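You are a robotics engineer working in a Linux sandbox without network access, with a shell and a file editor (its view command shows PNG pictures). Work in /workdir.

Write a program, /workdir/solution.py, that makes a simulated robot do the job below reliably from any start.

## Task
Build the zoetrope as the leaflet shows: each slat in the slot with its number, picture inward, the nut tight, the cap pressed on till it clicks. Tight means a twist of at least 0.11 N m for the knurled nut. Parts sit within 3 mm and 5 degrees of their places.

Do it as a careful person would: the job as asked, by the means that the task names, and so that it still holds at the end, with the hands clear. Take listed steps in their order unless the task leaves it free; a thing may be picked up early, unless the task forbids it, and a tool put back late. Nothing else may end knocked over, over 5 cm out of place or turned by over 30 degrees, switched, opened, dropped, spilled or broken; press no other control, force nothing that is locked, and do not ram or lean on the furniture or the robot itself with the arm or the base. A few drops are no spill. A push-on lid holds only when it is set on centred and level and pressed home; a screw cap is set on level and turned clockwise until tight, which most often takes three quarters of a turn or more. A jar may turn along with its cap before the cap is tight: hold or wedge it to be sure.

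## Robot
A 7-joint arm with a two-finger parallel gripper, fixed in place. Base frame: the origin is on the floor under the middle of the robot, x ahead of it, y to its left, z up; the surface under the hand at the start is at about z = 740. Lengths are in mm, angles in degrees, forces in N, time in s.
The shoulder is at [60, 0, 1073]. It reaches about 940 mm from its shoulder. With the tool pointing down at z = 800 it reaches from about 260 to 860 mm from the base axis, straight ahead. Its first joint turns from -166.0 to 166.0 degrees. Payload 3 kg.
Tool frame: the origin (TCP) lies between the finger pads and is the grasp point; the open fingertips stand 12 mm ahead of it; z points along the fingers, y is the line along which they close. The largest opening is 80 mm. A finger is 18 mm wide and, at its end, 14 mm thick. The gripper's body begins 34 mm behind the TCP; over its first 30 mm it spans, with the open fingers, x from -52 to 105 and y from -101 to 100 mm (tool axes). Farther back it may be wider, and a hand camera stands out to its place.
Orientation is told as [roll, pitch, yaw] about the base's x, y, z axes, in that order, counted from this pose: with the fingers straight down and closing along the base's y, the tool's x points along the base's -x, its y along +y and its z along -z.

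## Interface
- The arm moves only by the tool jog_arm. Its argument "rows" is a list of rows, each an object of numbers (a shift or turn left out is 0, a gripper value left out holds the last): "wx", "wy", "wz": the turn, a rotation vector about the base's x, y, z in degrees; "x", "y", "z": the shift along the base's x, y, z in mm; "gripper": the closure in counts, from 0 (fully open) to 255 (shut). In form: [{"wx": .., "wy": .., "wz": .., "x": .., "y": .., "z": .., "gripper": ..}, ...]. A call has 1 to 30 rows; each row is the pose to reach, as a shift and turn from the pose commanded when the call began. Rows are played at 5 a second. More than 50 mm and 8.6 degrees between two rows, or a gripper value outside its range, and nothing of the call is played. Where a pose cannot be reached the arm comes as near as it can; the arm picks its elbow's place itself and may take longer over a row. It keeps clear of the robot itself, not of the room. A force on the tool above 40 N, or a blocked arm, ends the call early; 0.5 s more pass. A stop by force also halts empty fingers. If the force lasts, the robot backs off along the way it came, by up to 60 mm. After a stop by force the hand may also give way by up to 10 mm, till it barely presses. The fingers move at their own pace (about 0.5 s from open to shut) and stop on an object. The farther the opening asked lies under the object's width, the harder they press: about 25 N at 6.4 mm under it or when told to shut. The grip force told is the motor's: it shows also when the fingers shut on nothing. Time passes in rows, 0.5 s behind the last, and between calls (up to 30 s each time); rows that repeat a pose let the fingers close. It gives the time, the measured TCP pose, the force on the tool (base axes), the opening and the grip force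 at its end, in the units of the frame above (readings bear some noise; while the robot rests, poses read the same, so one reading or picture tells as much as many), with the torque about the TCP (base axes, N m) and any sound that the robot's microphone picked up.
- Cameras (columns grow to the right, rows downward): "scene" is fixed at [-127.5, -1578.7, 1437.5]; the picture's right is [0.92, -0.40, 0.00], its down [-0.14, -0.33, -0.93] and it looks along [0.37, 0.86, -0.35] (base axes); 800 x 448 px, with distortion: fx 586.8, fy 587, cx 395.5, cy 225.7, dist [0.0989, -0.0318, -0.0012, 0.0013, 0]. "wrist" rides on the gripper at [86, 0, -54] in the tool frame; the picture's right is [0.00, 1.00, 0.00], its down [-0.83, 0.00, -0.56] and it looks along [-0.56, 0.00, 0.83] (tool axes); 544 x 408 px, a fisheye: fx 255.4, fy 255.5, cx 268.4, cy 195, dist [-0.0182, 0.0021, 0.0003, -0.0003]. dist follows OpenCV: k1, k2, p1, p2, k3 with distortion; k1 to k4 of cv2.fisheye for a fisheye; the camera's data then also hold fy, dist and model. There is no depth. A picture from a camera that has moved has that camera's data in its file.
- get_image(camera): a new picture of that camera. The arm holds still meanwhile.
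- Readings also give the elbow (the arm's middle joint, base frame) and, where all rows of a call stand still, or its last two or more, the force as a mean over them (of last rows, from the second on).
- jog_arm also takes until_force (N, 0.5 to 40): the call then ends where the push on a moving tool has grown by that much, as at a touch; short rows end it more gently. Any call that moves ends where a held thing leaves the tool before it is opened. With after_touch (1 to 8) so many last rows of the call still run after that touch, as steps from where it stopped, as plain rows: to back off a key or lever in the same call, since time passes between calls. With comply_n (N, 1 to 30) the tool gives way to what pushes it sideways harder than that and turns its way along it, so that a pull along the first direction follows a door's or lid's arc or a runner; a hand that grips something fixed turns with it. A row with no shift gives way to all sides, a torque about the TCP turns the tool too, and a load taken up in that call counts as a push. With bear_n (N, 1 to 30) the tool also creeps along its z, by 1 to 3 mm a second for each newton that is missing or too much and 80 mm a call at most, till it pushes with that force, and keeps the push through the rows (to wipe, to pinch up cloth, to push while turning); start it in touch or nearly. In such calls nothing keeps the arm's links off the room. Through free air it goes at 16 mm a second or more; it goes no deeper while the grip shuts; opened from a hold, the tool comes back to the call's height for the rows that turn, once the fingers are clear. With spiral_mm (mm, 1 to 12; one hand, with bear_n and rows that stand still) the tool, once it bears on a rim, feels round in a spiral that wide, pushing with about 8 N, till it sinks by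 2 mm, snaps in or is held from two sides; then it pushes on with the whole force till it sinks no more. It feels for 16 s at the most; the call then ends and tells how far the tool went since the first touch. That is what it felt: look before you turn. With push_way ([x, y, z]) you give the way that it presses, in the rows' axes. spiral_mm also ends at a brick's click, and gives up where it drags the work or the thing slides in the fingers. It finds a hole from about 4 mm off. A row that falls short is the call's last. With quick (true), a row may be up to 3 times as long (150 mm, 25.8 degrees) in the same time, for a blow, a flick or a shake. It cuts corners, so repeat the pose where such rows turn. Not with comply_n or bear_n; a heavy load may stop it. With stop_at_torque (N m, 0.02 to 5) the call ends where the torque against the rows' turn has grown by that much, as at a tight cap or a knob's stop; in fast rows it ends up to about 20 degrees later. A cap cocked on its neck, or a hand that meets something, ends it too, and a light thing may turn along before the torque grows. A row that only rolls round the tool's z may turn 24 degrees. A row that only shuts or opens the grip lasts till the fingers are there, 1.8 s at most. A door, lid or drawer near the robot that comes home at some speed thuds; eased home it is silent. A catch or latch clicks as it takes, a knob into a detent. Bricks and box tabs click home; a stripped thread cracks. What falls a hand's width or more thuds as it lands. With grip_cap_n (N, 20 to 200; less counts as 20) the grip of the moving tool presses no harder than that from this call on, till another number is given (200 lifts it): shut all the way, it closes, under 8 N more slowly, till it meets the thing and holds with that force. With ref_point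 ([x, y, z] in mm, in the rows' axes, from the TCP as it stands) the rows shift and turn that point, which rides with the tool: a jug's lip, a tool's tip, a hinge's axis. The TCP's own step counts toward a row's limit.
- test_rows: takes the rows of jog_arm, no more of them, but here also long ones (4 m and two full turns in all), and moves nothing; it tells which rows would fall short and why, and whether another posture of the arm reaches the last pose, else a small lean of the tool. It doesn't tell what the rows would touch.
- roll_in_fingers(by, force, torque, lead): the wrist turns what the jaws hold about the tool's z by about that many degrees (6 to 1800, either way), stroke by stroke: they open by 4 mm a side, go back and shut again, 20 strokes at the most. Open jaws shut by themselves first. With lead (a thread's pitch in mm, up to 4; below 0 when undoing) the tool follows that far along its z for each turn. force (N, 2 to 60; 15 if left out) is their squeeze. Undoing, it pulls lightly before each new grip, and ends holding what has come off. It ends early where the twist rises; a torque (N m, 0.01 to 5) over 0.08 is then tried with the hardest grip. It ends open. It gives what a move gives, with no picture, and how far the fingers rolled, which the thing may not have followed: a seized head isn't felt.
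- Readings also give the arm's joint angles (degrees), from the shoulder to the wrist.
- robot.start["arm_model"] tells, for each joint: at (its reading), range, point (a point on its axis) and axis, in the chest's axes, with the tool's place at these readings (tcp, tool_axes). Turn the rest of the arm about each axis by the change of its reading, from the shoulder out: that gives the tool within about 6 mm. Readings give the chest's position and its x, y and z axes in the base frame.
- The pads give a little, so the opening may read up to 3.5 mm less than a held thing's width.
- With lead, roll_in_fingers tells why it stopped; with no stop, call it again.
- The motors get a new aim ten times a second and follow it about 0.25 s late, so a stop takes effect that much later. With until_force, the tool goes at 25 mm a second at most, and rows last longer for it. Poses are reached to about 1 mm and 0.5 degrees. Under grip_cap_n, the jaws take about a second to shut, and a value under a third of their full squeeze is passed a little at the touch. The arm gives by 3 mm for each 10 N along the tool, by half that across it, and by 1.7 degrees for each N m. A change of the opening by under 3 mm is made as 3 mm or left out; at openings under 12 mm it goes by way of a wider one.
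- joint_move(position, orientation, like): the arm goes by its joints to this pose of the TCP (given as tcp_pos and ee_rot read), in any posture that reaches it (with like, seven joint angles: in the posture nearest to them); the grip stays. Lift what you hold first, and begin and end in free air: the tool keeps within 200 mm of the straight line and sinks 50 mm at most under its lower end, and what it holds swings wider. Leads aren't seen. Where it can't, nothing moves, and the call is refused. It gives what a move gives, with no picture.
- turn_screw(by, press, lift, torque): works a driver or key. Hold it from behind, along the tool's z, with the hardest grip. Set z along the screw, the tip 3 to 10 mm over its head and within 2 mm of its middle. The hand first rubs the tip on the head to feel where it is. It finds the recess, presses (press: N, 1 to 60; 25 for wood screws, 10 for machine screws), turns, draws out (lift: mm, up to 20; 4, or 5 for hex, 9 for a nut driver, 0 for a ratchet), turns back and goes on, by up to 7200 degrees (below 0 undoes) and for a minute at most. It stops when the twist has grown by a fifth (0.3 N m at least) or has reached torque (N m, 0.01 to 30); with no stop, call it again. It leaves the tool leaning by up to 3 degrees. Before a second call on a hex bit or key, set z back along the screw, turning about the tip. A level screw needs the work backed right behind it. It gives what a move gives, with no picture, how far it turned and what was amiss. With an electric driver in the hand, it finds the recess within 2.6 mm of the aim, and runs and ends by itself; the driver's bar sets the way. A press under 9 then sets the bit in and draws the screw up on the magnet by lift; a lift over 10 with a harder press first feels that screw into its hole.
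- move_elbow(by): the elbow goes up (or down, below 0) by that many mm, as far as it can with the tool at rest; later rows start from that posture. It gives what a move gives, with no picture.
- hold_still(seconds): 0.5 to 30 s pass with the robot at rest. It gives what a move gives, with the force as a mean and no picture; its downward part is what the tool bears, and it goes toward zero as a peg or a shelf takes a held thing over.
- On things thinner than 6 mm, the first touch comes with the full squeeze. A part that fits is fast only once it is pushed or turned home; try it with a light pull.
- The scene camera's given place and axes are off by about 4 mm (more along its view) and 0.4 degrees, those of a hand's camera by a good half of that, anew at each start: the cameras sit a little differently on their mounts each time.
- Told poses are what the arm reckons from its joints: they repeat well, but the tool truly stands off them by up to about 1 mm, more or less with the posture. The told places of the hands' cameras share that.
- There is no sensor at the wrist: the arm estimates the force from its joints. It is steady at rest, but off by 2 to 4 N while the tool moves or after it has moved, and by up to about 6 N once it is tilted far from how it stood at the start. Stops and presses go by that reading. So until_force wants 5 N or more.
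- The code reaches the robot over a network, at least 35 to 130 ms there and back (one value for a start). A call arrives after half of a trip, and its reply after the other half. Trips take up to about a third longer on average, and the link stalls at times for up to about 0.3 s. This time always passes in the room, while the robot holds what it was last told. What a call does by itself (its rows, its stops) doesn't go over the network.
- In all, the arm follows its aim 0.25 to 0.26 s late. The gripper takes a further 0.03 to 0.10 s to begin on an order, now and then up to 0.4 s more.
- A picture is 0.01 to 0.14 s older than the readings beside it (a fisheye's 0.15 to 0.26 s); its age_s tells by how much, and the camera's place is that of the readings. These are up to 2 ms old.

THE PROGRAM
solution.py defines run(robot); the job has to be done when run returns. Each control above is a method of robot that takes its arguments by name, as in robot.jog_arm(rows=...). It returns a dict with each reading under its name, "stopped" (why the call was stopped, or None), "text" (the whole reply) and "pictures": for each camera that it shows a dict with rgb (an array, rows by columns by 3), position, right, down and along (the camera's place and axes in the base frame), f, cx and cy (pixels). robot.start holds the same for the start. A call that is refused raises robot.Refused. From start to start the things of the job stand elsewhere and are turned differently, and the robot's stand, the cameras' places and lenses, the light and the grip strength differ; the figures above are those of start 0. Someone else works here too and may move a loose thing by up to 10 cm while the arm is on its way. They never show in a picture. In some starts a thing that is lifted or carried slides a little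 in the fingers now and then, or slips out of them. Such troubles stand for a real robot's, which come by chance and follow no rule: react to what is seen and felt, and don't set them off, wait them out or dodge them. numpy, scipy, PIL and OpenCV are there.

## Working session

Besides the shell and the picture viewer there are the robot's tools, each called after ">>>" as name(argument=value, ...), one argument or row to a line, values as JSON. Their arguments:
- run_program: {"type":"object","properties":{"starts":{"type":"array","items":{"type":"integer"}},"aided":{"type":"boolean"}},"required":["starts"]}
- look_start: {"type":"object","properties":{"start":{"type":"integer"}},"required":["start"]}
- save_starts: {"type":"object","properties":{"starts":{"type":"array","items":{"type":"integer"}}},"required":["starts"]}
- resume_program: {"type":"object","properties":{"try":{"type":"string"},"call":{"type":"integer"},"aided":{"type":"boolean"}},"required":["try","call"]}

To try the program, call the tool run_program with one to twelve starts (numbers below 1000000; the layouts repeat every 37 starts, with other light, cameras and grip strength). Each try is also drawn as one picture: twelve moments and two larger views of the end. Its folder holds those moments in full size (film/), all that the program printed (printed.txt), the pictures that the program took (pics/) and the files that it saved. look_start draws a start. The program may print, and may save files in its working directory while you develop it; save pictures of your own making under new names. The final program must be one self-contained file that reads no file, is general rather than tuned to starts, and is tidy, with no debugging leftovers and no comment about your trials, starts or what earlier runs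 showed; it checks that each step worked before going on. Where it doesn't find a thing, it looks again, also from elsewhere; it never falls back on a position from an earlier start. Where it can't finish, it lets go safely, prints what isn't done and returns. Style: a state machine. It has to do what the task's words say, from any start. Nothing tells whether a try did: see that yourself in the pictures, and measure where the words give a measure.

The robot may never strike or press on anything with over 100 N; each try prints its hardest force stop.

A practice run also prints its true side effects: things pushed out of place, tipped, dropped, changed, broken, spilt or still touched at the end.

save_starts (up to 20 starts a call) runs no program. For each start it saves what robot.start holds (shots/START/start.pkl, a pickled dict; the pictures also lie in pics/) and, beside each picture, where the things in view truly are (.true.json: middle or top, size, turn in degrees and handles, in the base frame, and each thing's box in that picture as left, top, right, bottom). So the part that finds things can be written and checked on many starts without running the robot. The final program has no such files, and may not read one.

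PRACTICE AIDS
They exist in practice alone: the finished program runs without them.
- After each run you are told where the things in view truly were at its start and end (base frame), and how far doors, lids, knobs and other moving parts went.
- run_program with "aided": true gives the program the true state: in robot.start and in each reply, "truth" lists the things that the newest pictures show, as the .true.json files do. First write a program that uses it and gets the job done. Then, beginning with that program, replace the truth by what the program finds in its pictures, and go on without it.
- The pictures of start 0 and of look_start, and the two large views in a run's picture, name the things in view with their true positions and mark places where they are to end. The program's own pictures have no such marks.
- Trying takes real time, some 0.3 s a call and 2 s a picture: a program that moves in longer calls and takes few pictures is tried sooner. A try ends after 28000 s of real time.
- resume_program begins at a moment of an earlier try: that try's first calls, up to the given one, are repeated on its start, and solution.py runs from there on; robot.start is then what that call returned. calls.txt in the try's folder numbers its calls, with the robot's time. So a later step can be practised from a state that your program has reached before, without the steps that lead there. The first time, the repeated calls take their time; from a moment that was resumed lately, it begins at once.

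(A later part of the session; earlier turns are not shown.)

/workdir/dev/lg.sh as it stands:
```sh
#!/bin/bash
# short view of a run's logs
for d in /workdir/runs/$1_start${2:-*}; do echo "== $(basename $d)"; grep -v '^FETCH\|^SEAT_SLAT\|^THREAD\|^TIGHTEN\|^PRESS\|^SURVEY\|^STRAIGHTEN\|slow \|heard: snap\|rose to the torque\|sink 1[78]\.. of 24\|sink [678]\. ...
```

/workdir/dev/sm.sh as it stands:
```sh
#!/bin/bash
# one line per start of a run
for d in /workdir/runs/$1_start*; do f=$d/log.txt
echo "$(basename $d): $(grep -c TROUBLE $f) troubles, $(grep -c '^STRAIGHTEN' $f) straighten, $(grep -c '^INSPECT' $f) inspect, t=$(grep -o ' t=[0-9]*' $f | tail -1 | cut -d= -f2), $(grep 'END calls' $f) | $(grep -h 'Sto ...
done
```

>>> run_program(
  starts=[234,235,236,237,238,239,240,241,242,243,244,245],
  aided=true,
)

```text
start 234: the program ran to its end; ended at 1180 s after 757 calls; force stops 0; side effects: none; picture: runs/070_start234/film.png
truly, at the start (base frame, mm): iron foot middle [375.0, 322.0, 809.0], turned 73.0 degrees; wooden column middle [108.0, 622.0, 758.0], turned 71.0 degrees; thrust bearing middle [178.0, 637.0, 745.0], turned 74.0 degrees; slotted drum disk middle [223.0, 470.0, 757.0], turned -45.0 degrees; picture slat middle [622.0, 345.0, 794.0], turned -46.0 degrees; picture slat middle [326.0, 676.0, 794.0], turned -43.0 degrees; picture slat middle [695.0, 270.0, 794.0], turned -46.0 degrees; picture slat middle [402.0, 605.0, 794.0], turned -43.0 degrees; picture slat middle [479.0, 535.0, 794.0], turned -43.0 degrees; picture slat middle [768.0, 196.0, 794.0], turned -46.0 degrees; picture slat middle [288.0, 712.0, 794.0], turned -43.0 degrees; picture slat middle [658.0, 307.0, 794.0], turned -46.0 degrees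; picture slat middle [440.0, 570.0, 794.0], turned -43.0 degrees; picture slat middle [731.0, 233.0, 794.0], turned -46.0 degrees; picture slat middle [364.0, 641.0, 794.0], turned -43.0 degrees; picture slat middle [585.0, 382.0, 794.0], turned -46.0 degrees
truly, at the end (base frame, mm): iron foot middle [375.0, 322.0, 809.0], turned 73.0 degrees; slotted drum disk middle [375.0, 322.0, 825.0], turned -47.0 degrees; nylon collar middle [375.0, 322.0, 846.0], turned 20.0 degrees; picture slat middle [440.0, 382.0, 862.0], turned -47.0 degrees; picture slat middle [461.0, 342.0, 862.0], turned -77.0 degrees; picture slat middle [459.0, 296.0, 862.0], turned -107.0 degrees; picture slat middle [394.0, 237.0, 862.0], turned -167.0 degrees; picture slat middle [349.0, 239.0, 862.0], turned 163.0 degrees; picture slat middle [311.0, 263.0, 862.0], turned 133.0 degrees; picture slat middle [290.0, 303.0, 862.0], turned 103.0 degrees; picture slat middle [291.0, 349.0, 862.0], turned 73.0 degrees; picture slat middle [316.0, 387.0, 862.0], turned 43.0 degrees; picture slat middle [356.0, 408.0, 862.0], turned 13.0 degrees; picture slat middle [402.0, 406.0, 862.0], turned -17.0 degrees; rim hoop middle [376.0, 323.0, 907.0], turned -26.0 degrees; knurled nut middle [375.0, 322.0, 859.0], turned 16.0 degrees

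start 235: the program ran to its end; ended at 1078 s after 662 calls; force stops 0; side effects: none; picture: runs/070_start235/film.png
truly, at the start (base frame, mm): iron foot middle [455.0, 307.0, 809.0], turned 147.0 degrees; wooden column middle [109.0, 658.0, 758.0], turned -152.0 degrees; thrust bearing middle [338.0, 433.0, 745.0], turned -93.0 degrees; slotted drum disk middle [153.0, 381.0, 757.0], turned 128.0 degrees; nylon collar middle [597.0, -102.0, 744.0], turned -133.0 degrees; picture slat middle [669.0, 238.0, 794.0], turned -48.0 degrees; picture slat middle [230.0, 665.0, 794.0], turned -39.0 degrees; picture slat middle [739.0, 161.0, 794.0], turned -48.0 degrees; picture slat middle [311.0, 598.0, 794.0], turned -39.0 degrees; picture slat middle [391.0, 532.0, 794.0], turned -39.0 degrees; picture slat middle [809.0, 84.0, 794.0], turned -48.0 degrees; picture slat middle [190.0, 698.0, 794.0], turned -39.0 degrees; picture slat middle [704.0, 200.0, 794.0], turned -48.0 degrees; picture slat middle [351.0, 565.0, 794.0], turned -39.0 degrees; picture slat middle [774.0, 123.0, 794.0], turned -48.0 degrees; picture slat middle [271.0, 631.0, 794.0], turned -39.0 degrees
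truly, at the end (base frame, mm): iron foot middle [455.0, 307.0, 809.0], turned 144.0 degrees; slotted drum disk middle [455.0, 307.0, 825.0], turned 133.0 degrees; nylon collar middle [455.0, 307.0, 846.0], turned -134.0 degrees; picture slat middle [392.0, 247.0, 862.0], turned 134.0 degrees; picture slat middle [370.0, 287.0, 862.0], turned 103.0 degrees; picture slat middle [371.0, 332.0, 862.0], turned 73.0 degrees; picture slat middle [395.0, 371.0, 862.0], turned 43.0 degrees; picture slat middle [435.0, 393.0, 862.0], turned 13.0 degrees; picture slat middle [480.0, 392.0, 862.0], turned -17.0 degrees; picture slat middle [519.0, 368.0, 862.0], turned -47.0 degrees; picture slat middle [541.0, 328.0, 862.0], turned -77.0 degrees; picture slat middle [540.0, 283.0, 862.0], turned -107.0 degrees; picture slat middle [516.0, 244.0, 862.0], turned -137.0 degrees; picture slat middle [476.0, 222.0, 862.0], turned -167.0 degrees; picture slat middle [430.0, 223.0, 862.0], turned 163.0 degrees; rim hoop middle [456.0, 307.0, 907.0], turned -156.0 degrees

start 236: the program ran to its end; ended at 1180 s after 714 calls; force stops 0; side effects: none; picture: runs/070_start236/film.png
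truly, at the start (base frame, mm): iron foot middle [409.0, 448.0, 809.0], turned 141.0 degrees; wooden column middle [-10.0, 625.0, 758.0], turned 48.0 degrees; thrust bearing middle [353.0, 313.0, 745.0], turned -11.0 degrees; slotted drum disk middle [149.0, 519.0, 757.0], turned -48.0 degrees; nylon collar middle [561.0, 452.0, 744.0], turned -156.0 degrees; picture slat middle [617.0, 302.0, 794.0], turned -44.0 degrees; picture slat middle [198.0, 746.0, 794.0], turned -34.0 degrees; picture slat middle [692.0, 230.0, 794.0], turned -44.0 degrees; picture slat middle [284.0, 688.0, 794.0], turned -34.0 degrees; picture slat middle [370.0, 629.0, 794.0], turned -34.0 degrees; picture slat middle [767.0, 158.0, 794.0], turned -44.0 degrees; picture slat middle [155.0, 776.0, 794.0], turned -34.0 degrees; picture slat middle [654.0, 266.0, 794.0], turned -44.0 degrees; picture slat middle [327.0, 658.0, 794.0], turned -34.0 degrees; picture slat middle [729.0, 194.0, 794.0], turned -44.0 degrees; picture slat middle [241.0, 717.0, 794.0], turned -34.0 degrees
truly, at the end (base frame, mm): iron foot middle [409.0, 448.0, 809.0], turned 141.0 degrees; slotted drum disk middle [410.0, 448.0, 825.0], turned -47.0 degrees; nylon collar middle [410.0, 448.0, 846.0], turned -113.0 degrees; picture slat middle [474.0, 508.0, 862.0], turned -47.0 degrees; picture slat middle [495.0, 468.0, 862.0], turned -77.0 degrees; picture slat middle [493.0, 423.0, 862.0], turned -107.0 degrees; picture slat middle [430.0, 362.0, 862.0], turned -167.0 degrees; picture slat middle [384.0, 364.0, 862.0], turned 163.0 degrees; picture slat middle [346.0, 387.0, 862.0], turned 133.0 degrees; picture slat middle [324.0, 428.0, 862.0], turned 104.0 degrees; picture slat middle [325.0,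 473.0, 862.0], turned 73.0 degrees; picture slat middle [349.0, 512.0, 862.0], turned 43.0 degrees; picture slat middle [389.0, 534.0, 862.0], turned 13.0 degrees; picture slat middle [435.0, 532.0, 862.0], turned -17.0 degrees; rim hoop middle [410.0, 449.0, 907.0], turned -40.0 degrees; knurled nut middle [409.0, 448.0, 859.0], turned 16.0 degrees

start 237: the program ran to its end; ended at 1397 s after 892 calls; force stops 0; side effects: none; picture: runs/070_start237/film.png
truly, at the start (base frame, mm): iron foot middle [524.0, -27.0, 809.0], turned 171.0 degrees; wooden column middle [458.0, 508.0, 758.0], turned 15.0 degrees; thrust bearing middle [462.0, 357.0, 745.0], turned 52.0 degrees; slotted drum disk middle [379.0, 183.0, 757.0], turned 79.0 degrees; picture slat middle [570.0, -227.0, 794.0], turned -91.0 degrees; picture slat middle [556.0, 322.0, 794.0], turned -86.0 degrees; picture slat middle [569.0, -331.0, 794.0], turned -91.0 degrees; picture slat middle [563.0, 218.0, 794.0], turned -86.0 degrees; picture slat middle [571.0, 115.0, 794.0], turned -86.0 degrees; picture slat middle [567.0, -435.0, 794.0], turned -91.0 degrees; picture slat middle [552.0, 374.0, 794.0], turned -86.0 degrees; picture slat middle [569.0, -279.0, 794.0], turned -91.0 degrees; picture slat middle [567.0, 166.0, 794.0], turned -86.0 degrees; picture slat middle [568.0, -383.0, 794.0], turned -91.0 degrees; picture slat middle [559.0, 270.0, 794.0], turned -86.0 degrees; picture slat middle [570.0, -175.0, 794.0], turned -91.0 degrees
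truly, at the end (base frame, mm): iron foot middle [523.0, -27.0, 809.0], turned 171.0 degrees; slotted drum disk middle [524.0, -27.0, 825.0], turned 73.0 degrees; nylon collar middle [524.0, -27.0, 846.0], turned 13.0 degrees; picture slat middle [439.0, -1.0, 862.0], turned 73.0 degrees; picture slat middle [464.0, 38.0, 862.0], turned 43.0 degrees; picture slat middle [504.0, 59.0, 862.0], turned 13.0 degrees; picture slat middle [550.0, 57.0, 862.0], turned -17.0 degrees; picture slat middle [588.0, 33.0, 862.0], turned -47.0 degrees; picture slat middle [609.0, -7.0, 862.0], turned -77.0 degrees; picture slat middle [608.0, -52.0, 862.0], turned -107.0 degrees; picture slat middle [583.0, -91.0, 862.0], turned -137.0 degrees; picture slat middle [543.0, -112.0, 862.0], turned -167.0 degrees; picture slat middle [459.0, -86.0, 862.0], turned 133.0 degrees; picture slat middle [438.0, -46.0, 862.0], turned 103.0 degrees; rim hoop middle [524.0, -27.0, 907.0], turned 131.0 degrees; knurled nut middle [523.0, -27.0, 859.0], turned -33.0 degrees

start 238: the program ran to its end; ended at 1299 s after 827 calls; force stops 0; side effects: none; picture: runs/070_start238/film.png
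truly, at the start (base frame, mm): iron foot middle [375.0, -71.0, 809.0], turned -120.0 degrees; wooden column middle [601.0, 341.0, 758.0], turned -117.0 degrees; thrust bearing middle [425.0, 327.0, 745.0], turned 10.0 degrees; slotted drum disk middle [374.0, 167.0, 757.0], turned 176.0 degrees; nylon collar middle [772.0, -437.0, 744.0], turned 106.0 degrees; picture slat middle [563.0, -315.0, 794.0], turned -91.0 degrees; picture slat middle [596.0, 211.0, 794.0], turned -90.0 degrees; picture slat middle [561.0, -419.0, 794.0], turned -91.0 degrees; picture slat middle [596.0, 107.0, 794.0], turned -90.0 degrees; picture slat middle [596.0, 3.0, 794.0], turned -90.0 degrees; picture slat middle [559.0, -523.0, 794.0], turned -91.0 degrees; picture slat middle [596.0, 263.0, 794.0], turned -90.0 degrees; picture slat middle [562.0, -367.0, 794.0], turned -91.0 degrees; picture slat middle [596.0, 55.0, 794.0], turned -90.0 degrees; picture slat middle [560.0, -471.0, 794.0], turned -91.0 degrees; picture slat middle [596.0, 159.0, 794.0], turned -90.0 degrees
truly, at the end (base frame, mm): iron foot middle [375.0, -71.0, 809.0], turned -121.0 degrees; slotted drum disk middle [375.0, -71.0, 825.0], turned -49.0 degrees; nylon collar middle [375.0, -71.0, 846.0], turned -33.0 degrees; picture slat middle [442.0, -14.0, 862.0], turned -49.0 degrees; picture slat middle [461.0, -55.0, 862.0], turned -79.0 degrees; picture slat middle [458.0, -100.0, 862.0], turned -109.0 degrees; picture slat middle [433.0, -138.0, 862.0], turned -139.0 degrees; picture slat middle [392.0, -158.0, 862.0], turned -169.0 degrees; picture slat middle [309.0, -129.0, 862.0], turned 131.0 degrees; picture slat middle [289.0, -88.0, 862.0], turned 101.0 degrees; picture slat middle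 [292.0, -43.0, 862.0], turned 71.0 degrees; picture slat middle [318.0, -5.0, 862.0], turned 40.0 degrees; picture slat middle [358.0, 15.0, 862.0], turned 11.0 degrees; picture slat middle [404.0, 12.0, 862.0], turned -19.0 degrees; rim hoop middle [374.0, -71.0, 907.0], turned -143.0 degrees; knurled nut middle [375.0, -71.0, 859.0], turned 62.0 degrees

start 239: the program ran to its end; ended at 1121 s after 719 calls; force stops 0; side effects: none; picture: runs/070_start239/film.png
truly, at the start (base frame, mm): iron foot middle [477.0, -155.0, 809.0], turned -97.0 degrees; wooden column middle [592.0, 331.0, 758.0], turned -25.0 degrees; thrust bearing middle [290.0, 334.0, 745.0], turned -180.0 degrees; slotted drum disk middle [384.0, 96.0, 757.0], turned -89.0 degrees; nylon collar middle [447.0, -604.0, 744.0], turned 31.0 degrees; picture slat middle [563.0, -342.0, 794.0], turned -89.0 degrees; picture slat middle [552.0, 188.0, 794.0], turned -80.0 degrees; picture slat middle [565.0, -446.0, 794.0], turned -89.0 degrees; picture slat middle [569.0, 86.0, 794.0], turned -80.0 degrees; picture slat middle [587.0, -17.0, 794.0], turned -80.0 degrees; picture slat middle [566.0, -550.0, 794.0], turned -89.0 degrees; picture slat middle [543.0, 239.0, 794.0], turned -80.0 degrees; picture slat middle [564.0, -394.0, 794.0], turned -89.0 degrees; picture slat middle [578.0, 34.0, 794.0], turned -80.0 degrees; picture slat middle [565.0, -498.0, 794.0], turned -89.0 degrees; picture slat middle [561.0, 137.0, 794.0], turned -80.0 degrees
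truly, at the end (base frame, mm): iron foot middle [477.0, -155.0, 809.0], turned -97.0 degrees; slotted drum disk middle [478.0, -155.0, 825.0], turned -89.0 degrees; nylon collar middle [478.0, -155.0, 846.0], turned 31.0 degrees; picture slat middle [566.0, -154.0, 862.0], turned -89.0 degrees; picture slat middle [555.0, -198.0, 862.0], turned -119.0 degrees; picture slat middle [523.0, -231.0, 862.0], turned -149.0 degrees; picture slat middle [479.0, -243.0, 862.0], turned -179.0 degrees; picture slat middle [402.0, -201.0, 862.0], turned 120.0 degrees; picture slat middle [390.0, -156.0, 862.0], turned 91.0 degrees; picture slat middle [401.0, -112.0, 862.0], turned 61.0 degrees; picture slat middle [433.0, -80.0, 862.0], turned 31.0 degrees; picture slat middle [477.0, -68.0, 862.0], turned 1.0 degrees; picture slat middle [521.0, -79.0, 862.0], turned -29.0 degrees; picture slat middle [553.0, -110.0, 862.0], turned -59.0 degrees; rim hoop middle [477.0, -156.0, 907.0], turned -18.0 degrees; knurled nut middle [477.0, -155.0, 859.0], turned -6.0 degrees

start 240: the program ran to its end; ended at 1189 s after 751 calls; force stops 0; side effects: none; picture: runs/070_start240/film.png
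truly, at the start (base frame, mm): iron foot middle [406.0, 477.0, 809.0], turned -58.0 degrees; wooden column middle [-37.0, 676.0, 758.0], turned 179.0 degrees; slotted drum disk middle [109.0, 568.0, 757.0], turned 54.0 degrees; nylon collar middle [656.0, -6.0, 744.0], turned -130.0 degrees; picture slat middle [614.0, 346.0, 794.0], turned -37.0 degrees; picture slat middle [173.0, 750.0, 794.0], turned -48.0 degrees; picture slat middle [697.0, 283.0, 794.0], turned -37.0 degrees; picture slat middle [242.0, 673.0, 794.0], turned -48.0 degrees; picture slat middle [312.0, 595.0, 794.0], turned -48.0 degrees; picture slat middle [780.0, 221.0, 794.0], turned -37.0 degrees; picture slat middle [138.0, 789.0, 794.0], turned -48.0 degrees; picture slat middle [656.0, 315.0, 794.0], turned -37.0 degrees; picture slat middle [277.0, 634.0, 794.0], turned -48.0 degrees; picture slat middle [739.0, 252.0, 794.0], turned -37.0 degrees; picture slat middle [208.0, 712.0, 794.0], turned -48.0 degrees; picture slat middle [573.0, 378.0, 794.0], turned -37.0 degrees
truly, at the end (base frame, mm): iron foot middle [406.0, 477.0, 809.0], turned -59.0 degrees; slotted drum disk middle [406.0, 477.0, 825.0], turned -3.0 degrees; nylon collar middle [406.0, 477.0, 846.0], turned 123.0 degrees; picture slat middle [410.0, 565.0, 862.0], turned -3.0 degrees; picture slat middle [454.0, 551.0, 862.0], turned -33.0 degrees; picture slat middle [485.0, 517.0, 862.0], turned -63.0 degrees; picture slat middle [494.0, 473.0, 862.0], turned -93.0 degrees; picture slat middle [446.0, 399.0, 862.0], turned -153.0 degrees; picture slat middle [402.0, 389.0, 862.0], turned 177.0 degrees; picture slat middle [358.0, 403.0, 862.0], turned 147.0 degrees; picture slat middle [328.0, 437.0,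 862.0], turned 117.0 degrees; picture slat middle [318.0, 481.0, 862.0], turned 87.0 degrees; picture slat middle [332.0, 524.0, 862.0], turned 57.0 degrees; picture slat middle [366.0, 555.0, 862.0], turned 27.0 degrees; rim hoop middle [406.0, 477.0, 907.0], turned -176.0 degrees; knurled nut middle [406.0, 477.0, 859.0], turned -8.0 degrees

start 241: the program ran to its end; ended at 1227 s after 740 calls; force stops 0; side effects: none; picture: runs/070_start241/film.png
truly, at the start (base frame, mm): iron foot middle [392.0, 350.0, 809.0], turned -91.0 degrees; wooden column middle [106.0, 775.0, 758.0], turned -149.0 degrees; slotted drum disk middle [205.0, 564.0, 757.0], turned 78.0 degrees; picture slat middle [600.0, 380.0, 794.0], turned -50.0 degrees; picture slat middle [236.0, 805.0, 794.0], turned -39.0 degrees; picture slat middle [668.0, 301.0, 794.0], turned -50.0 degrees; picture slat middle [317.0, 739.0, 794.0], turned -39.0 degrees; picture slat middle [397.0, 673.0, 794.0], turned -39.0 degrees; picture slat middle [735.0, 222.0, 794.0], turned -50.0 degrees; picture slat middle [196.0, 838.0, 794.0], turned -39.0 degrees; picture slat middle [634.0, 341.0, 794.0], turned -50.0 degrees; picture slat middle [357.0, 706.0, 794.0], turned -39.0 degrees; picture slat middle [701.0, 261.0, 794.0], turned -50.0 degrees; picture slat middle [276.0, 772.0, 794.0], turned -39.0 degrees; picture slat middle [567.0, 420.0, 794.0], turned -50.0 degrees; rim hoop middle [549.0, 181.0, 747.0], turned -135.0 degrees
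truly, at the end (base frame, mm): iron foot middle [392.0, 350.0, 809.0], turned -91.0 degrees; slotted drum disk middle [392.0, 350.0, 825.0], turned 89.0 degrees; nylon collar middle [392.0, 350.0, 846.0], turned -9.0 degrees; picture slat middle [304.0, 351.0, 862.0], turned 89.0 degrees; picture slat middle [316.0, 395.0, 862.0], turned 59.0 degrees; picture slat middle [349.0, 426.0, 862.0], turned 29.0 degrees; picture slat middle [393.0, 438.0, 862.0], turned -1.0 degrees; picture slat middle [437.0, 425.0, 862.0], turned -31.0 degrees; picture slat middle [468.0, 393.0, 862.0], turned -61.0 degrees; picture slat middle [480.0, 348.0, 862.0], turned -91.0 degrees; picture slat middle [467.0, 304.0, 862.0], turned -121.0 degrees; picture slat middle [391.0, 262.0, 862.0], turned 179.0 degrees; picture slat middle [346.0, 274.0, 862.0], turned 149.0 degrees; picture slat middle [315.0, 307.0, 862.0], turned 119.0 degrees; rim hoop middle [392.0, 349.0, 907.0], turned 105.0 degrees; knurled nut middle [392.0, 350.0, 859.0], turned -150.0 degrees

start 242: the program ran to its end; ended at 1136 s after 710 calls; force stops 0; side effects: none; picture: runs/070_start242/film.png
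truly, at the start (base frame, mm): iron foot middle [414.0, 378.0, 809.0], turned 141.0 degrees; wooden column middle [105.0, 702.0, 758.0], turned 101.0 degrees; thrust bearing middle [283.0, 426.0, 745.0], turned 90.0 degrees; slotted drum disk middle [202.0, 568.0, 757.0], turned -41.0 degrees; nylon collar middle [656.0, 135.0, 744.0], turned 153.0 degrees; picture slat middle [628.0, 405.0, 794.0], turned -54.0 degrees; picture slat middle [326.0, 711.0, 794.0], turned -53.0 degrees; picture slat middle [689.0, 320.0, 794.0], turned -54.0 degrees; picture slat middle [389.0, 628.0, 794.0], turned -53.0 degrees; picture slat middle [452.0, 545.0, 794.0], turned -53.0 degrees; picture slat middle [750.0, 236.0, 794.0], turned -54.0 degrees; picture slat middle [294.0, 752.0, 794.0], turned -53.0 degrees; picture slat middle [658.0, 363.0, 794.0], turned -54.0 degrees; picture slat middle [420.0, 587.0, 794.0], turned -53.0 degrees; picture slat middle [719.0, 278.0, 794.0], turned -54.0 degrees; picture slat middle [357.0, 669.0, 794.0], turned -53.0 degrees
truly, at the end (base frame, mm): iron foot middle [414.0, 378.0, 809.0], turned 142.0 degrees; slotted drum disk middle [414.0, 378.0, 825.0], turned -106.0 degrees; nylon collar middle [413.0, 378.0, 846.0], turned -118.0 degrees; picture slat middle [498.0, 353.0, 862.0], turned -106.0 degrees; picture slat middle [474.0, 314.0, 862.0], turned -136.0 degrees; picture slat middle [435.0, 292.0, 862.0], turned -166.0 degrees; picture slat middle [389.0, 293.0, 862.0], turned 164.0 degrees; picture slat middle [350.0, 316.0, 862.0], turned 134.0 degrees; picture slat middle [328.0, 356.0, 862.0], turned 104.0 degrees; picture slat middle [329.0, 402.0, 862.0], turned 74.0 degrees; picture slat middle [353.0,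 441.0, 862.0], turned 44.0 degrees; picture slat middle [392.0, 463.0, 862.0], turned 14.0 degrees; picture slat middle [437.0, 462.0, 862.0], turned -16.0 degrees; picture slat middle [477.0, 439.0, 862.0], turned -46.0 degrees; picture slat middle [499.0, 399.0, 862.0], turned -76.0 degrees; rim hoop middle [412.0, 378.0, 907.0], turned 60.0 degrees

start 243: the program ran to its end; ended at 1255 s after 784 calls; force stops 0; side effects: none; picture: runs/070_start243/film.png
truly, at the start (base frame, mm): iron foot middle [268.0, -390.0, 809.0], turned -129.0 degrees; wooden column middle [497.0, 29.0, 758.0], turned 10.0 degrees; thrust bearing middle [538.0, -61.0, 745.0], turned -61.0 degrees; slotted drum disk middle [429.0, -206.0, 757.0], turned 43.0 degrees; nylon collar middle [287.0, -541.0, 744.0], turned 130.0 degrees; picture slat middle [134.0, -627.0, 794.0], turned -136.0 degrees; picture slat middle [643.0, -220.0, 794.0], turned -135.0 degrees; picture slat middle [59.0, -700.0, 794.0], turned -136.0 degrees; picture slat middle [569.0, -293.0, 794.0], turned -135.0 degrees; picture slat middle [495.0, -366.0, 794.0], turned -135.0 degrees; picture slat middle [-15.0, -772.0, 794.0], turned -136.0 degrees; picture slat middle [680.0, -183.0, 794.0], turned -135.0 degrees; picture slat middle [97.0, -663.0, 794.0], turned -136.0 degrees; picture slat middle [532.0, -330.0, 794.0], turned -135.0 degrees; picture slat middle [22.0, -736.0, 794.0], turned -136.0 degrees; picture slat middle [606.0, -257.0, 794.0], turned -135.0 degrees
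truly, at the end (base frame, mm): iron foot middle [267.0, -390.0, 809.0], turned -129.0 degrees; wooden column middle [267.0, -390.0, 780.0], turned 100.0 degrees; slotted drum disk middle [267.0, -390.0, 825.0], turned 44.0 degrees; nylon collar middle [267.0, -390.0, 846.0], turned 158.0 degrees; picture slat middle [206.0, -326.0, 862.0], turned 43.0 degrees; picture slat middle [246.0, -304.0, 862.0], turned 14.0 degrees; picture slat middle [292.0, -305.0, 862.0], turned -16.0 degrees; picture slat middle [331.0, -329.0, 862.0], turned -46.0 degrees; picture slat middle [352.0, -369.0, 862.0], turned -76.0 degrees; picture slat middle [351.0, -415.0, 862.0], turned -106.0 degrees; picture slat middle [328.0, -453.0, 862.0], turned -136.0 degrees; picture slat middle [288.0, -475.0, 862.0], turned -166.0 degrees; picture slat middle [242.0, -474.0, 862.0], turned 164.0 degrees; picture slat middle [203.0, -450.0, 862.0], turned 134.0 degrees; picture slat middle [182.0, -410.0, 862.0], turned 104.0 degrees; picture slat middle [183.0, -365.0, 862.0], turned 73.0 degrees

start 244: the program ran to its end; ended at 1110 s after 686 calls; force stops 0; side effects: none; picture: runs/070_start244/film.png
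truly, at the start (base frame, mm): iron foot middle [364.0, 430.0, 809.0], turned -61.0 degrees; wooden column middle [-20.0, 698.0, 758.0], turned 13.0 degrees; slotted drum disk middle [142.0, 537.0, 757.0], turned -40.0 degrees; nylon collar middle [611.0, 51.0, 744.0], turned -138.0 degrees; picture slat middle [571.0, 371.0, 794.0], turned -50.0 degrees; picture slat middle [210.0, 758.0, 794.0], turned -47.0 degrees; picture slat middle [638.0, 292.0, 794.0], turned -50.0 degrees; picture slat middle [280.0, 682.0, 794.0], turned -47.0 degrees; picture slat middle [351.0, 605.0, 794.0], turned -47.0 degrees; picture slat middle [706.0, 212.0, 794.0], turned -50.0 degrees; picture slat middle [174.0, 797.0, 794.0], turned -47.0 degrees; picture slat middle [605.0, 331.0, 794.0], turned -50.0 degrees; picture slat middle [316.0, 644.0, 794.0], turned -47.0 degrees; picture slat middle [672.0, 252.0, 794.0], turned -50.0 degrees; picture slat middle [245.0, 720.0, 794.0], turned -47.0 degrees; picture slat middle [538.0, 411.0, 794.0], turned -50.0 degrees
truly, at the end (base frame, mm): iron foot middle [363.0, 430.0, 809.0], turned -66.0 degrees; slotted drum disk middle [364.0, 430.0, 825.0], turned -50.0 degrees; nylon collar middle [364.0, 430.0, 846.0], turned -128.0 degrees; picture slat middle [431.0, 486.0, 862.0], turned -51.0 degrees; picture slat middle [450.0, 445.0, 862.0], turned -80.0 degrees; picture slat middle [446.0, 399.0, 862.0], turned -111.0 degrees; picture slat middle [420.0, 362.0, 862.0], turned -141.0 degrees; picture slat middle [378.0, 343.0, 862.0], turned -171.0 degrees; picture slat middle [333.0, 347.0, 862.0], turned 160.0 degrees; picture slat middle [296.0, 374.0, 862.0], turned 129.0 degrees; picture slat middle [277.0, 415.0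, 862.0], turned 100.0 degrees; picture slat middle [281.0, 460.0, 862.0], turned 70.0 degrees; picture slat middle [308.0, 498.0, 862.0], turned 40.0 degrees; picture slat middle [349.0, 517.0, 862.0], turned 10.0 degrees; picture slat middle [394.0, 512.0, 862.0], turned -20.0 degrees; rim hoop middle [363.0, 431.0, 907.0], turned 51.0 degrees

start 245: the program ran to its end; ended at 1347 s after 838 calls; force stops 1, the hardest at 40 N; side effects: none; picture: runs/070_start245/film.png
truly, at the start (base frame, mm): iron foot middle [493.0, -27.0, 809.0], turned -172.0 degrees; wooden column middle [558.0, 406.0, 758.0], turned -156.0 degrees; thrust bearing middle [498.0, 507.0, 745.0], turned 20.0 degrees; slotted drum disk middle [436.0, 214.0, 757.0], turned -93.0 degrees; nylon collar middle [324.0, -273.0, 744.0], turned 73.0 degrees; picture slat middle [650.0, -225.0, 794.0], turned -89.0 degrees; picture slat middle [656.0, 365.0, 794.0], turned -88.0 degrees; picture slat middle [652.0, -329.0, 794.0], turned -89.0 degrees; picture slat middle [659.0, 261.0, 794.0], turned -88.0 degrees; picture slat middle [662.0, 157.0, 794.0], turned -88.0 degrees; picture slat middle [654.0, -433.0, 794.0], turned -89.0 degrees; picture slat middle [654.0, 417.0, 794.0], turned -88.0 degrees; picture slat middle [651.0, -277.0, 794.0], turned -89.0 degrees; picture slat middle [660.0, 209.0, 794.0], turned -88.0 degrees; picture slat middle [653.0, -381.0, 794.0], turned -89.0 degrees; picture slat middle [657.0, 313.0, 794.0], turned -88.0 degrees
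truly, at the end (base frame, mm): iron foot middle [493.0, -26.0, 809.0], turned -173.0 degrees; slotted drum disk middle [493.0, -26.0, 825.0], turned -92.0 degrees; nylon collar middle [493.0, -26.0, 846.0], turned 70.0 degrees; picture slat middle [581.0, -30.0, 862.0], turned -93.0 degrees; picture slat middle [567.0, -73.0, 862.0], turned -123.0 degrees; picture slat middle [534.0, -104.0, 862.0], turned -153.0 degrees; picture slat middle [489.0, -114.0, 862.0], turned 178.0 degrees; picture slat middle [446.0, -100.0, 862.0], turned 148.0 degrees; picture slat middle [415.0, -67.0, 862.0], turned 118.0 degrees; picture slat middle [405.0, -22.0, 862.0], turned 88.0 degrees; picture slat middle [419.0, 21.0, 862.0], turned 58.0 degrees; picture slat middle [452.0, 52.0, 862.0], turned 28.0 degrees; picture slat middle [496.0, 62.0, 862.0], turned -3.0 degrees; picture slat middle [540.0, 48.0, 862.0], turned -33.0 degrees; picture slat middle [571.0, 15.0, 862.0], turned -63.0 degrees; rim hoop middle [493.0, -26.0, 907.0], turned 70.0 degrees
```

```bash
cd /workdir && dev/sm.sh 070 && dev/lg.sh 070 | head -120
```

```text
070_start234: 0 troubles, 6 straighten, 1 inspect, t=1165, END calls 757 done 19 |  |    hoop [-0.1  0.2  0.3] tilt 0.5 share 0.83 | maxlean 0.8
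070_start235: 0 troubles, 3 straighten, 1 inspect, t=1066, END calls 662 done 19 |  |    hoop [ 0.3 -0.7  0.6] tilt 0.3 share 0.90 | maxlean 0.5
070_start236: 0 troubles, 4 straighten, 1 inspect, t=1167, END calls 714 done 19 |  |    hoop [ 0.1 -0.2  0.8] tilt 0.6 share 0.82 | maxlean 1.
070_start237: 6 troubles, 4 straighten, 1 inspect, t=1386, END calls 892 done 19 |  |    hoop [ 0.2 -0.4  0.8] tilt 0.2 share 0.79 | maxlean 0.6
070_start238: 2 troubles, 5 straighten, 1 inspect, t=1288, END calls 827 done 19 |  |    hoop [-1.  -0.1  0.3] tilt 0.2 share 0.89 | maxlean 0.8
070_start239: 0 troubles, 4 straighten, 1 inspect, t=1110, END calls 719 done 19 |  |    hoop [-0.8 -0.8  0.6] tilt 0.4 share 0.85 | maxlean 0.8
070_start240: 2 troubles, 4 straighten, 1 inspect, t=1177, END calls 751 done 19 |  |    hoop [ 0.7 -0.7  0.4] tilt 0.3 share 0.81 | maxlean 0.5
070_start241: 0 troubles, 4 straighten, 1 inspect, t=1215, END calls 740 done 19 |  |    hoop [ 0.2 -1.   0.1] tilt 0.1 share 0.84 | maxlean 0.5
070_start242: 0 troubles, 4 straighten, 1 inspect, t=1119, END calls 710 done 19 |  |    hoop [-1.2  0.2  1.1] tilt 0.2 share 0.88 | maxlean 0.5
070_start243: 2 troubles, 5 straighten, 1 inspect, t=1244, END calls 784 done 19 |  |    hoop [-1.3  0.9  0.4] tilt 0.3 share 0.77 | maxlean 1.
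070_start244: 0 troubles, 2 straighten, 1 inspect, t=1093, END calls 686 done 19 |  |    hoop [-0.6 -0.2  0.7] tilt 0.6 share 0.83 | maxlean 0.8
070_start245: 2 troubles, 6 straighten, 2 inspect, t=1332, END calls 838 done 19 |  |    hoop [-0.1  0.2  0.8] tilt 0.1 share 0.93 | maxlean 0.5
== 070_start234
   hoop [-0.1  0.2  0.3] tilt 0.5 share 0.83
END calls 757 done 19
   leans [ 0.4  0.8  0.5  0.2  0.  -0.2  0.1  0.2  0.5 -0.5 -0.2  0. ] p 94
== 070_start235
   hoop [ 0.3 -0.7  0.6] tilt 0.3 share 0.90
END calls 662 done 19
   leans [-0.1  0.  -0.2 -0.2  0.   0.  -0.1  0.2 -0.5 -0.2 -0.5 -0.5] p 88
== 070_start236
SET_DOWN nut t=205 p=29 c=134
   down at [768. 308. 755.] tool tilt 10 thing tilt 0
   hoop [ 0.1 -0.2  0.8] tilt 0.6 share 0.82
END calls 714 done 19
   leans [ 0.4  0.5 -1.   0.  -0.2  0.   0.   0.5  0.2  0.2  0.  -0.1] p 91
== 070_start237
   ! 112 jog_arm t=154 [462.4, 357.5, 838.8] 0.0 stopped in row 3: the held thing left the tool [] 0.3 
  TROUBLE a move ended early: stopped in row 3: the held thing left the tool
SEARCH bearing t=158 p=26 c=115
   hunt p30 0.92 0.90 0.45 0.41 0.37 0.13 -0.51 [462. 357. 744.] tilt 2 true tilt 0 err [-0.  0. -1.]
   hunt p35 0.86 0.86 0.85 0.84 [462. 357. 745.] tilt 2 true tilt 0 err [-0.  0. -0.]
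   confirm 0.87 [462. 357. 744.] tilt 0 true tilt 0 err [-0.  0. -1.]
   FOUND bearing None [462. 357. 744.] tilt 0 true tilt 0 err [-0.  0. -1.]
   sink -7.1 of 5.5 [583.2 -90.7 822.2] [1.7, -1.5, 3.7]
   sink -19.3 of 5.5 [586.3 -94.  822.2] [2.1, -0.2, 3.6]
   sink -7.4 of 5.5 [583.2 -90.7 822.2] [0.2, -2.8, 3.3]
   ! 569 jog_arm t=917 [568.6, -382.9, 1012.6] 0.0 stopped in row 6: the held thing left the tool ['heard: thud'] 0.2 
  TROUBLE a move ended early: stopped in row 6: the held thing left the tool
SEARCH slat 10 t=922 p=81 c=572
   hunt p85 0.66 0.65 0.35 0.20 0.18 [ 567. -383.  792.] tilt 4 true tilt 4 err [ 1.  0. -2.]
   hunt p90 0.69 0.69 0.68 0.68 [ 567. -382.  793.] tilt 4 true tilt 4 err [ 1.  1. -1.]
   confirm 0.69 [ 567. -382.  793.] tilt 4 true tilt 4 err [ 1.  1. -1.]
   FOUND slat 10 rack [ 569. -383.  793.] tilt 0 true tilt 4 err [ 3.  0. -1.]
   ! 643 jog_arm t=1027 [560.9, 269.8, 997.4] 0.0 stopped in row 6: the held thing left the tool ['heard: thud'] -0.6 
  TROUBLE a move ended early: stopped in row 6: the held thing left the tool
SEARCH slat 11 t=1031 p=94 c=646
   hunt p98 0.96 0.96 0.11 0.07 0.06 -0.00 -0.16 [541. 307. 760.] tilt 90 true tilt 90 err [ 1.  1. -1.]
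   hunt p103 0.95 0.95 0.95 0.95 [540. 307. 761.] tilt 90 true tilt 90 err [ 0.  1. -0.]
   confirm 0.95 [540. 307. 761.] tilt 90 true tilt 90 err [ 0.  1. -0.]
   FOUND slat 11 None [540. 307. 761.] tilt 90 true tilt 90 err [ 0.  1. -0.]
   held [0. 0. 0.] turn 0.0 [282. 179. 959.] tilt 48 true tilt 48 err [ 1.  1. -1.]
   hoop [ 0.2 -0.4  0.8] tilt 0.2 share 0.79
END calls 892 done 19
   leans [ 0.2 -0.2  0.   0.   0.2  0.1  0.1  0.5  0.   0.  -0.5 -0.6] p 125
== 070_start238
SET_DOWN nut t=190 p=29 c=132
   down at [ 679. -487.  754.] tool tilt 0 thing tilt 0
   sink 2.7 of 5.5 [289.8 -92.7 822.7] [-1.8, -0.4, 0.3]
   sink -1.7 of 5.5 [285.5 -93.8 822.7] [-1.8, 0.2, 2.0]
   sink 1.4 of 5.5 [289.8 -92.7 822.7] [-0.6, -2.1, 0.9]
   sink -1.4 of 5.5 [289.4 -90.9 822.7] [-1.9, -1.1, 3.5]
   sink 1.2 of 5.5 [290.3 -94.4 822.7] [-1.3, -0.1, 2.2]
   sink -1.2 of 5.5 [291.3 -92.3 822.7] [-3.1, 0.5, 2.2]
   sink -1.2 of 5.5 [288.4 -93.  822.7] [-1.8, -0.7, 0.4]
  TROUBLE the slat 8 does not go in
   held [8.  0.1 5.1] turn 1.7 [306. 191. 974.] tilt 20 true tilt 21 err [ 1.  1. -1.]
   sink 0.1 of 5.5 [289.4 -88.7 822.7] [-1.1, -0.8, 0.7]
   sink 0.0 of 5.5 [285.  -89.6 822.7] [-2.0, -2.1, 3.2]
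   sink 0.2 of 5.5 [289.1 -86.9 822.7] [-0.9, -1.6, 1.1]
   sink 0.4 of 5.5 [289.8 -90.4 822.7] [-1.5, -0.9, 1.6]
   sink 0.7 of 5.5 [290.9 -88.4 822.7] [-0.6, -1.1, 3.1]
   sink 1.0 of 5.5 [288.  -89.  822.7] [-1.4, 1.4, 2.8]
  TROUBLE the slat 8 does not go in
   held [7.4 0.1 2.2] turn 2.2 [396. 175. 977.] tilt 18 true tilt 19 err [-2.  1. -1.]
   hoop [-1.  -0.1  0.3] tilt 0.2 share 0.89
END calls 827 done 19
   leans [ 0.2  0.1  0.   0.   0.  -0.2 -0.2  0.2 -0.1 -0.5 -0.8 -0.5] p 102
== 070_start239
   hoop [-0.8 -0.8  0.6] tilt 0.4 share 0.85
END calls 719 done 19
   leans [ 0.1  0.   0.   0.  -0.2 -0.2 -0.1  0.1  0.  -0.5 -0.8 -0.5] p 90
== 070_start240
   ! 135 jog_arm t=198 [109.5, 567.9, 793.1] 0.0 stopped in row 3: the held thing left the tool [] -2.1 
  TROUBLE a move ended early: stopped in row 3: the held thing left the tool
SEARCH disk t=203 p=29 c=138
   sink 2.4 of 5.5 [328.1 436.2 823.2] [1.6, 0.5, -0.6]
   sink -2.0 of 5.5 [324.1 434.1 823.2] [0.4, 0.4, 1.8]
   sink 2.4 of 5.5 [328.1 436.2 823.2] [-0.3, 1.0, -0.6]
   hoop [ 0.7 -0.7  0.4] tilt 0.3 share 0.81
END calls 751 done 19
   leans [ 0.2  0.4  0.5  0.5  0.   0.   0.   0.1  0.2 -0.2 -0.2 -0.5] p 97
== 070_start241
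SET_DOWN cap t=202 p=29 c=136
   down at [752. 370. 756.] tool tilt 10 thing tilt 0
   hoop [ 0.2 -1.   0.1] tilt 0.1 share 0.84
END calls 740 done 19
   leans [ 0.  -0.2 -0.5  0.2  0.3  0.4  0.5  0.   0.  -0.5 -0.2 -0.5] p 94
== 070_start242
SET_DOWN nut t=190 p=29 c=134
   down at [534. 217. 753.] tool tilt 0 thing tilt 0
   hoop [-1.2  0.2  1.1] tilt 0.2 share 0.88
END calls 710 done 19
   leans [-0.2 -0.2  0.  -0.2  0.   0.5  0.5 -0.2  0.  -0.2 -0.1 -0.2] p 91
== 070_start243
   ! 315 jog_arm t=582 [58.6, -698.4, 938.1] 0.0 stopped in row 4: the held thing left the tool [] -2.7 
  TROUBLE a move ended early: stopped in row 4: the held thing left the tool
SEARCH slat 3 t=587 p=47 c=318
   hunt p51 0.39 0.29 0.24 0.11 0.06 0.05 -0.24 [ 169. -590.  810.] tilt 178 true tilt 4 err [75. 71. 16.]
   hunt p56 0.29 0.28 0.26 0.00 [ 170. -590.  805.] tilt 0 true tilt 4 err [76. 71. 11.]
   confirm 0.29 [ 170. -590.  805.] tilt 0 true tilt 4 err [76. 71. 11.]
   hunt p61 0.68 0.68 0.68 0.11 [  67. -694.  797.] tilt 15 true tilt 15 err [-1. -0. -1.]
   confirm 0.68 [  67. -694.  797.] tilt 15 true tilt 15 err [-1. -0. -1.]
   FOUND slat 3 None [  67. -694.  797.] tilt 15 true tilt 15 err [-1. -0. -1.]
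   sink -5.7 of 5.5 [ 290.2 -305.1  822.3] [0.1, 1.1, 0.2]
   sink -8.1 of 5.5 [ 291.4 -300.8  822.3] [-0.1, 2.5, -0.4]
   sink -5.7 of 5.5 [ 291.9 -305.6  822.3] [1.5, 1.3, 1.2]
   sink -2.5 of 5.5 [ 288.5 -304.6  822.3] [2.0, 0.9, 0.6]
   hoop [-1.3  0.9  0.4] tilt 0.3 share 0.77
END calls 784 done 19
   leans [-0.1 -0.2 -0.2 -0.2 -0.5 -0.5 -0.2 -0.2 -0.5 -0.5 -1.  -0.8] p 107
== 070_start244
   hoop [-0.6 -0.2  0.7] tilt 0.6 share 0.83
END calls 686 done 19
   leans [-0.   0.   0.  -0.2  0.  -0.1 -0.1  0.  -0.2 -0.2 -0.8 -0.3] p 86
== 070_start245
SET_DOWN nut t=197 p=29 c=134
   down at [ 353. -147.  755.] tool tilt 10 thing tilt 0
   ! 265 jog_arm t=512 [494.2, -26.4, 899.6] 0.0 stopped in row 3: the force on the tool passed its limit at 40 N (the readings are from after the stop) [] -0.3 
  TROUBLE the cap does not click
   hoop [-1.7 -0.6  0.6] tilt 0.7 share 0.81
  TROUBLE the hoop is not where it was
```

View /workdir/runs/070_start243/film.png

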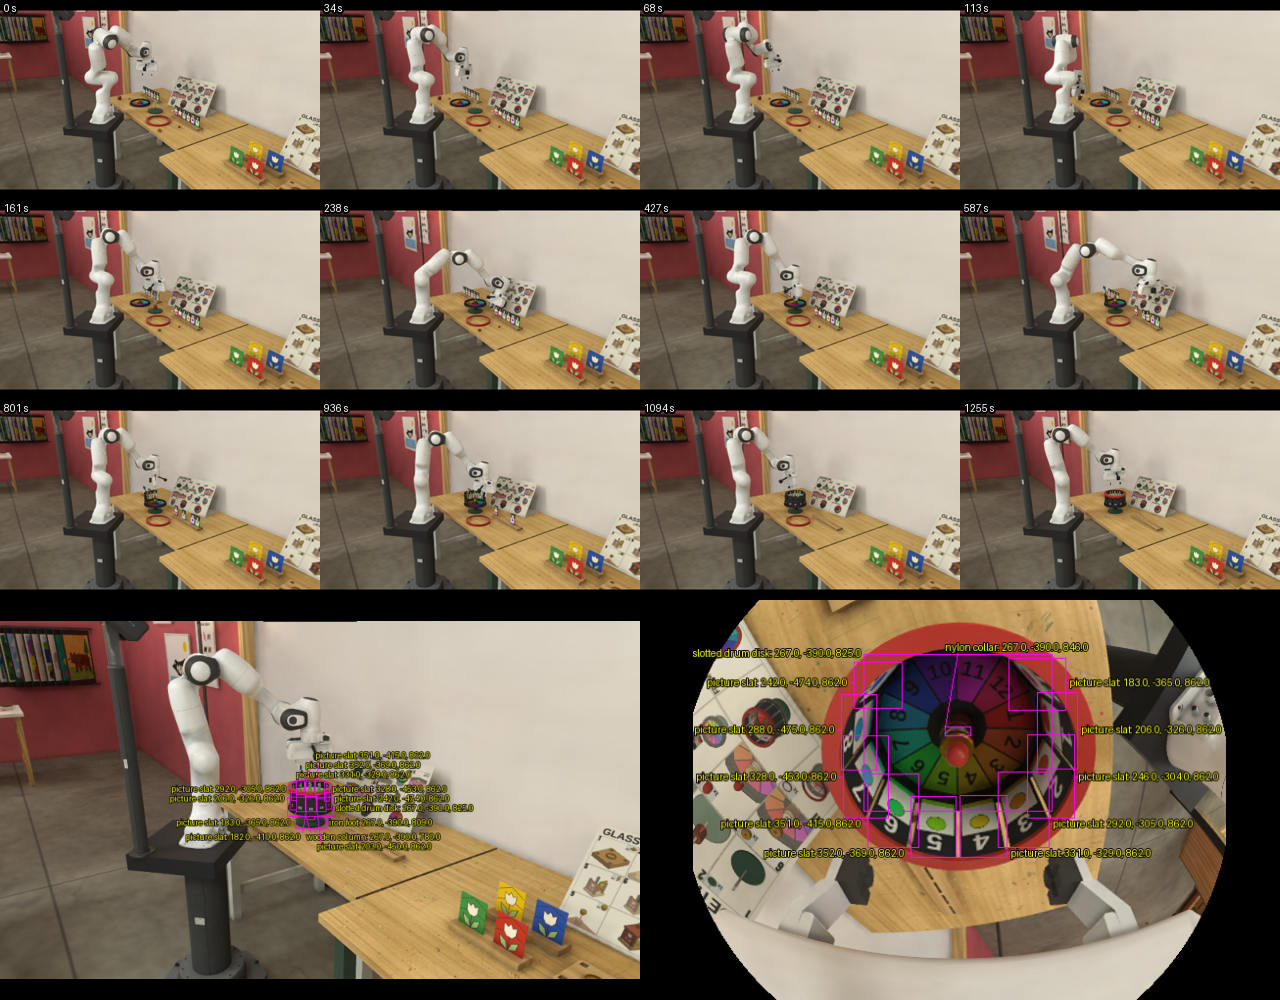

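```bash
cd /workdir && grep -n -A12 '^PRESS' runs/070_start245/log.txt | head -40; grep -B3 -A14 'hoop is not' runs/070_start245/log.txt | cut -c1-150; sed -n 255,280p runs/070_start245/calls.txt | cut -c1-200; grep -h 'twist' runs/070_*/log.txt; grep -h 'snap' runs/070_*/log.txt | cut -c1-120
```

```text
24:PRESS cap t=495 p=40 c=250
25-   ! 265 jog_arm t=512 [494.2, -26.4, 899.6] 0.0 stopped in row 3: the force on the tool passed its limit at 40 N (the readings are from after the stop); the commanded pose is now the measured one [] -0.3 
26-  TROUBLE the cap does not click
27-RECOVER cap t=513 p=41 c=266
28:PRESS cap t=518 p=41 c=269
29-   ! 280 jog_arm t=530 [494.0, -26.4, 899.2] 0.0  ['heard: snap'] 28.1 
30-FETCH slat 1 t=535 p=43 c=285
31-SEAT_SLAT slat 1 t=551 p=44 c=298
32-FETCH slat 2 t=570 p=46 c=311
33-SEAT_SLAT slat 2 t=586 p=47 c=325
34-FETCH slat 3 t=604 p=49 c=338
35-SEAT_SLAT slat 3 t=621 p=50 c=352
36-FETCH slat 4 t=640 p=52 c=365
37-SEAT_SLAT slat 4 t=657 p=53 c=379
38-FETCH slat 5 t=676 p=55 c=393
39-SEAT_SLAT slat 5 t=694 p=56 c=407
40-FETCH slat 6 t=718 p=58 c=420
INSPECT None t=1191 p=92 c=746
   leans [-0.2 -0.2  0.  -0.2 -0.5 -0.5  0.2  0.2  0.  -0.2 -0.2 -0.5] p 94
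   hoop [-1.7 -0.6  0.6] tilt 0.7 share 0.81
  TROUBLE the hoop is not where it was
SEARCH hoop t=1202 p=94 c=754
   hunt p98 0.85 0.85 0.32 0.00 [492. -26. 907.] tilt 0
   hunt p103 0.92 0.92 0.92 0.91 [492. -26. 906.] tilt 0
   confirm 0.92 [492. -26. 906.] tilt 0
   FOUND hoop None [492. -26. 906.] tilt 0
FETCH hoop t=1251 p=103 c=783
SET_DOWN hoop t=1267 p=103 c=791
   down at [564. 233. 757.] tool tilt 0 thing tilt 0
STRAIGHTEN hoop t=1281 p=103 c=799
   leans [-0.   0.2  0.2 -0.2  0.  -0.2  0.1  0.  -0.2  0.  -0.2 -0.2] p 105
FETCH hoop t=1296 p=105 c=807
SEAT_HOOP hoop t=1312 p=106 c=817
INSPECT None t=1332 p=108 c=830
   leans [ 0.   0.   0.   0.2 -0.2 -0.5  0.   0.  -0.2  0.2 -0.2 -0.2] p 110
255 498.8 s get_image
256 499.9 s jog_arm
257 502.1 s jog_arm
258 503.5 s jog_arm
259 504.7 s jog_arm
260 505.9 s jog_arm
261 507.2 s jog_arm
262 508.4 s jog_arm
263 509.6 s jog_arm
264 510.9 s jog_arm
265 511.9 s jog_arm
266 512.8 s jog_arm
267 514.9 s hold_still
268 516.4 s jog_arm
269 517.6 s jog_arm
270 518.6 s jog_arm
271 519.6 s joint_move
272 520.4 s jog_arm
273 521.6 s hold_still
274 521.7 s get_image
275 522.8 s jog_arm
276 525.1 s jog_arm
277 526.3 s jog_arm
278 527.5 s jog_arm
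279 528.8 s jog_arm
280 530.0 s jog_arm
   ! 197 roll_in_fingers t=413 [375.4, 322.1, 865.5] 40.6 the twist at the wrist rose to the torque asked for [] 0.2 
   twist True [0.08, 0.02, 0.57, 0.06] grip 0.1
   ! 199 roll_in_fingers t=433 [455.0, 306.3, 867.8] 39.6 the twist at the wrist rose to the torque asked for [] 0.6 
   twist True [0.3, -0.14] grip 0.1
   ! 217 roll_in_fingers t=489 [410.0, 447.8, 866.2] 40.7 the twist at the wrist rose to the torque asked for [] 1.9 
   twist True [0.17, 0.16, 0.51, 0.16] grip 0.0
   ! 250 roll_in_fingers t=500 [524.0, -26.7, 867.0] 40.6 the twist at the wrist rose to the torque asked for [] -0.2 
   twist True [0.16, -0.18] grip 0.0
   ! 217 roll_in_fingers t=462 [375.0, -71.2, 866.6] 41.5 the twist at the wrist rose to the torque asked for [] -0.8 
   twist True [0.21, -0.1] grip 0.0
   ! 200 roll_in_fingers t=416 [477.2, -155.9, 867.0] 39.6 the twist at the wrist rose to the torque asked for [] -1.5 
   twist True [0.38, 0.08] grip 0.0
   ! 226 roll_in_fingers t=473 [406.6, 476.5, 868.1] 39.5 the twist at the wrist rose to the torque asked for [] -1.1 
   twist True [0.46, 0.09] grip 0.0
   ! 219 roll_in_fingers t=464 [390.9, 349.2, 867.3] 40.7 the twist at the wrist rose to the torque asked for [] 1.3 
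   twist True [0.5, 0.11] grip 0.0
   ! 217 roll_in_fingers t=456 [414.5, 377.1, 865.9] 40.6 the twist at the wrist rose to the torque asked for [] -3.5 
   twist True [0.21, -0.1] grip 0.1
   ! 196 roll_in_fingers t=427 [266.5, -389.3, 867.5] 40.4 the twist at the wrist rose to the torque asked for [] -0.9 
   twist True [0.34, 0.04] grip 0.2
   ! 199 roll_in_fingers t=441 [363.0, 429.9, 863.9] 40.7 the twist at the wrist rose to the torque asked for [] -1.2 
   twist True [0.09, -0.01, -0.06, -0.08, -0.03, -0.04, 0.17, -0.23] grip 0.1
   ! 217 roll_in_fingers t=447 [492.3, -27.4, 866.7] 40.6 the twist at the wrist rose to the torque asked for [] 0.0 
   twist True [0.46, 0.09] grip 0.1
   ! 248 jog_arm t=481 [376.0, 323.4, 898.7] 0.0  ['heard: snap'] 19.3 
   ! 246 jog_arm t=496 [455.9, 308.5, 898.3] 0.0  ['heard: snap'] 20.3 
   ! 270 jog_arm t=560 [411.0, 448.6, 898.5] 0.0  ['heard: snap'] 19.7 
   ! 295 jog_arm t=556 [524.8, -26.5, 898.7] 0.0  ['heard: snap'] 17.0 
   ! 264 jog_arm t=524 [376.2, -71.1, 898.3] 0.0  ['heard: snap'] 26.1 
   ! 244 jog_arm t=475 [478.0, -155.9, 898.7] 0.0  ['heard: snap'] 11.3 
   ! 272 jog_arm t=534 [406.4, 477.0, 898.7] 0.0  ['heard: snap'] 15.3 
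   ! 267 jog_arm t=530 [392.3, 350.5, 898.8] 0.0  ['heard: snap'] 27.3 
   ! 261 jog_arm t=515 [414.6, 377.5, 899.1] 0.0  ['heard: snap'] 10.1 
   ! 242 jog_arm t=486 [266.7, -390.4, 898.6] 0.0  ['heard: snap'] 19.8 
   ! 260 jog_arm t=526 [363.8, 431.7, 899.0] 0.0  ['heard: snap'] 17.5 
   ! 280 jog_arm t=530 [494.0, -26.4, 899.2] 0.0  ['heard: snap'] 28.1 
```

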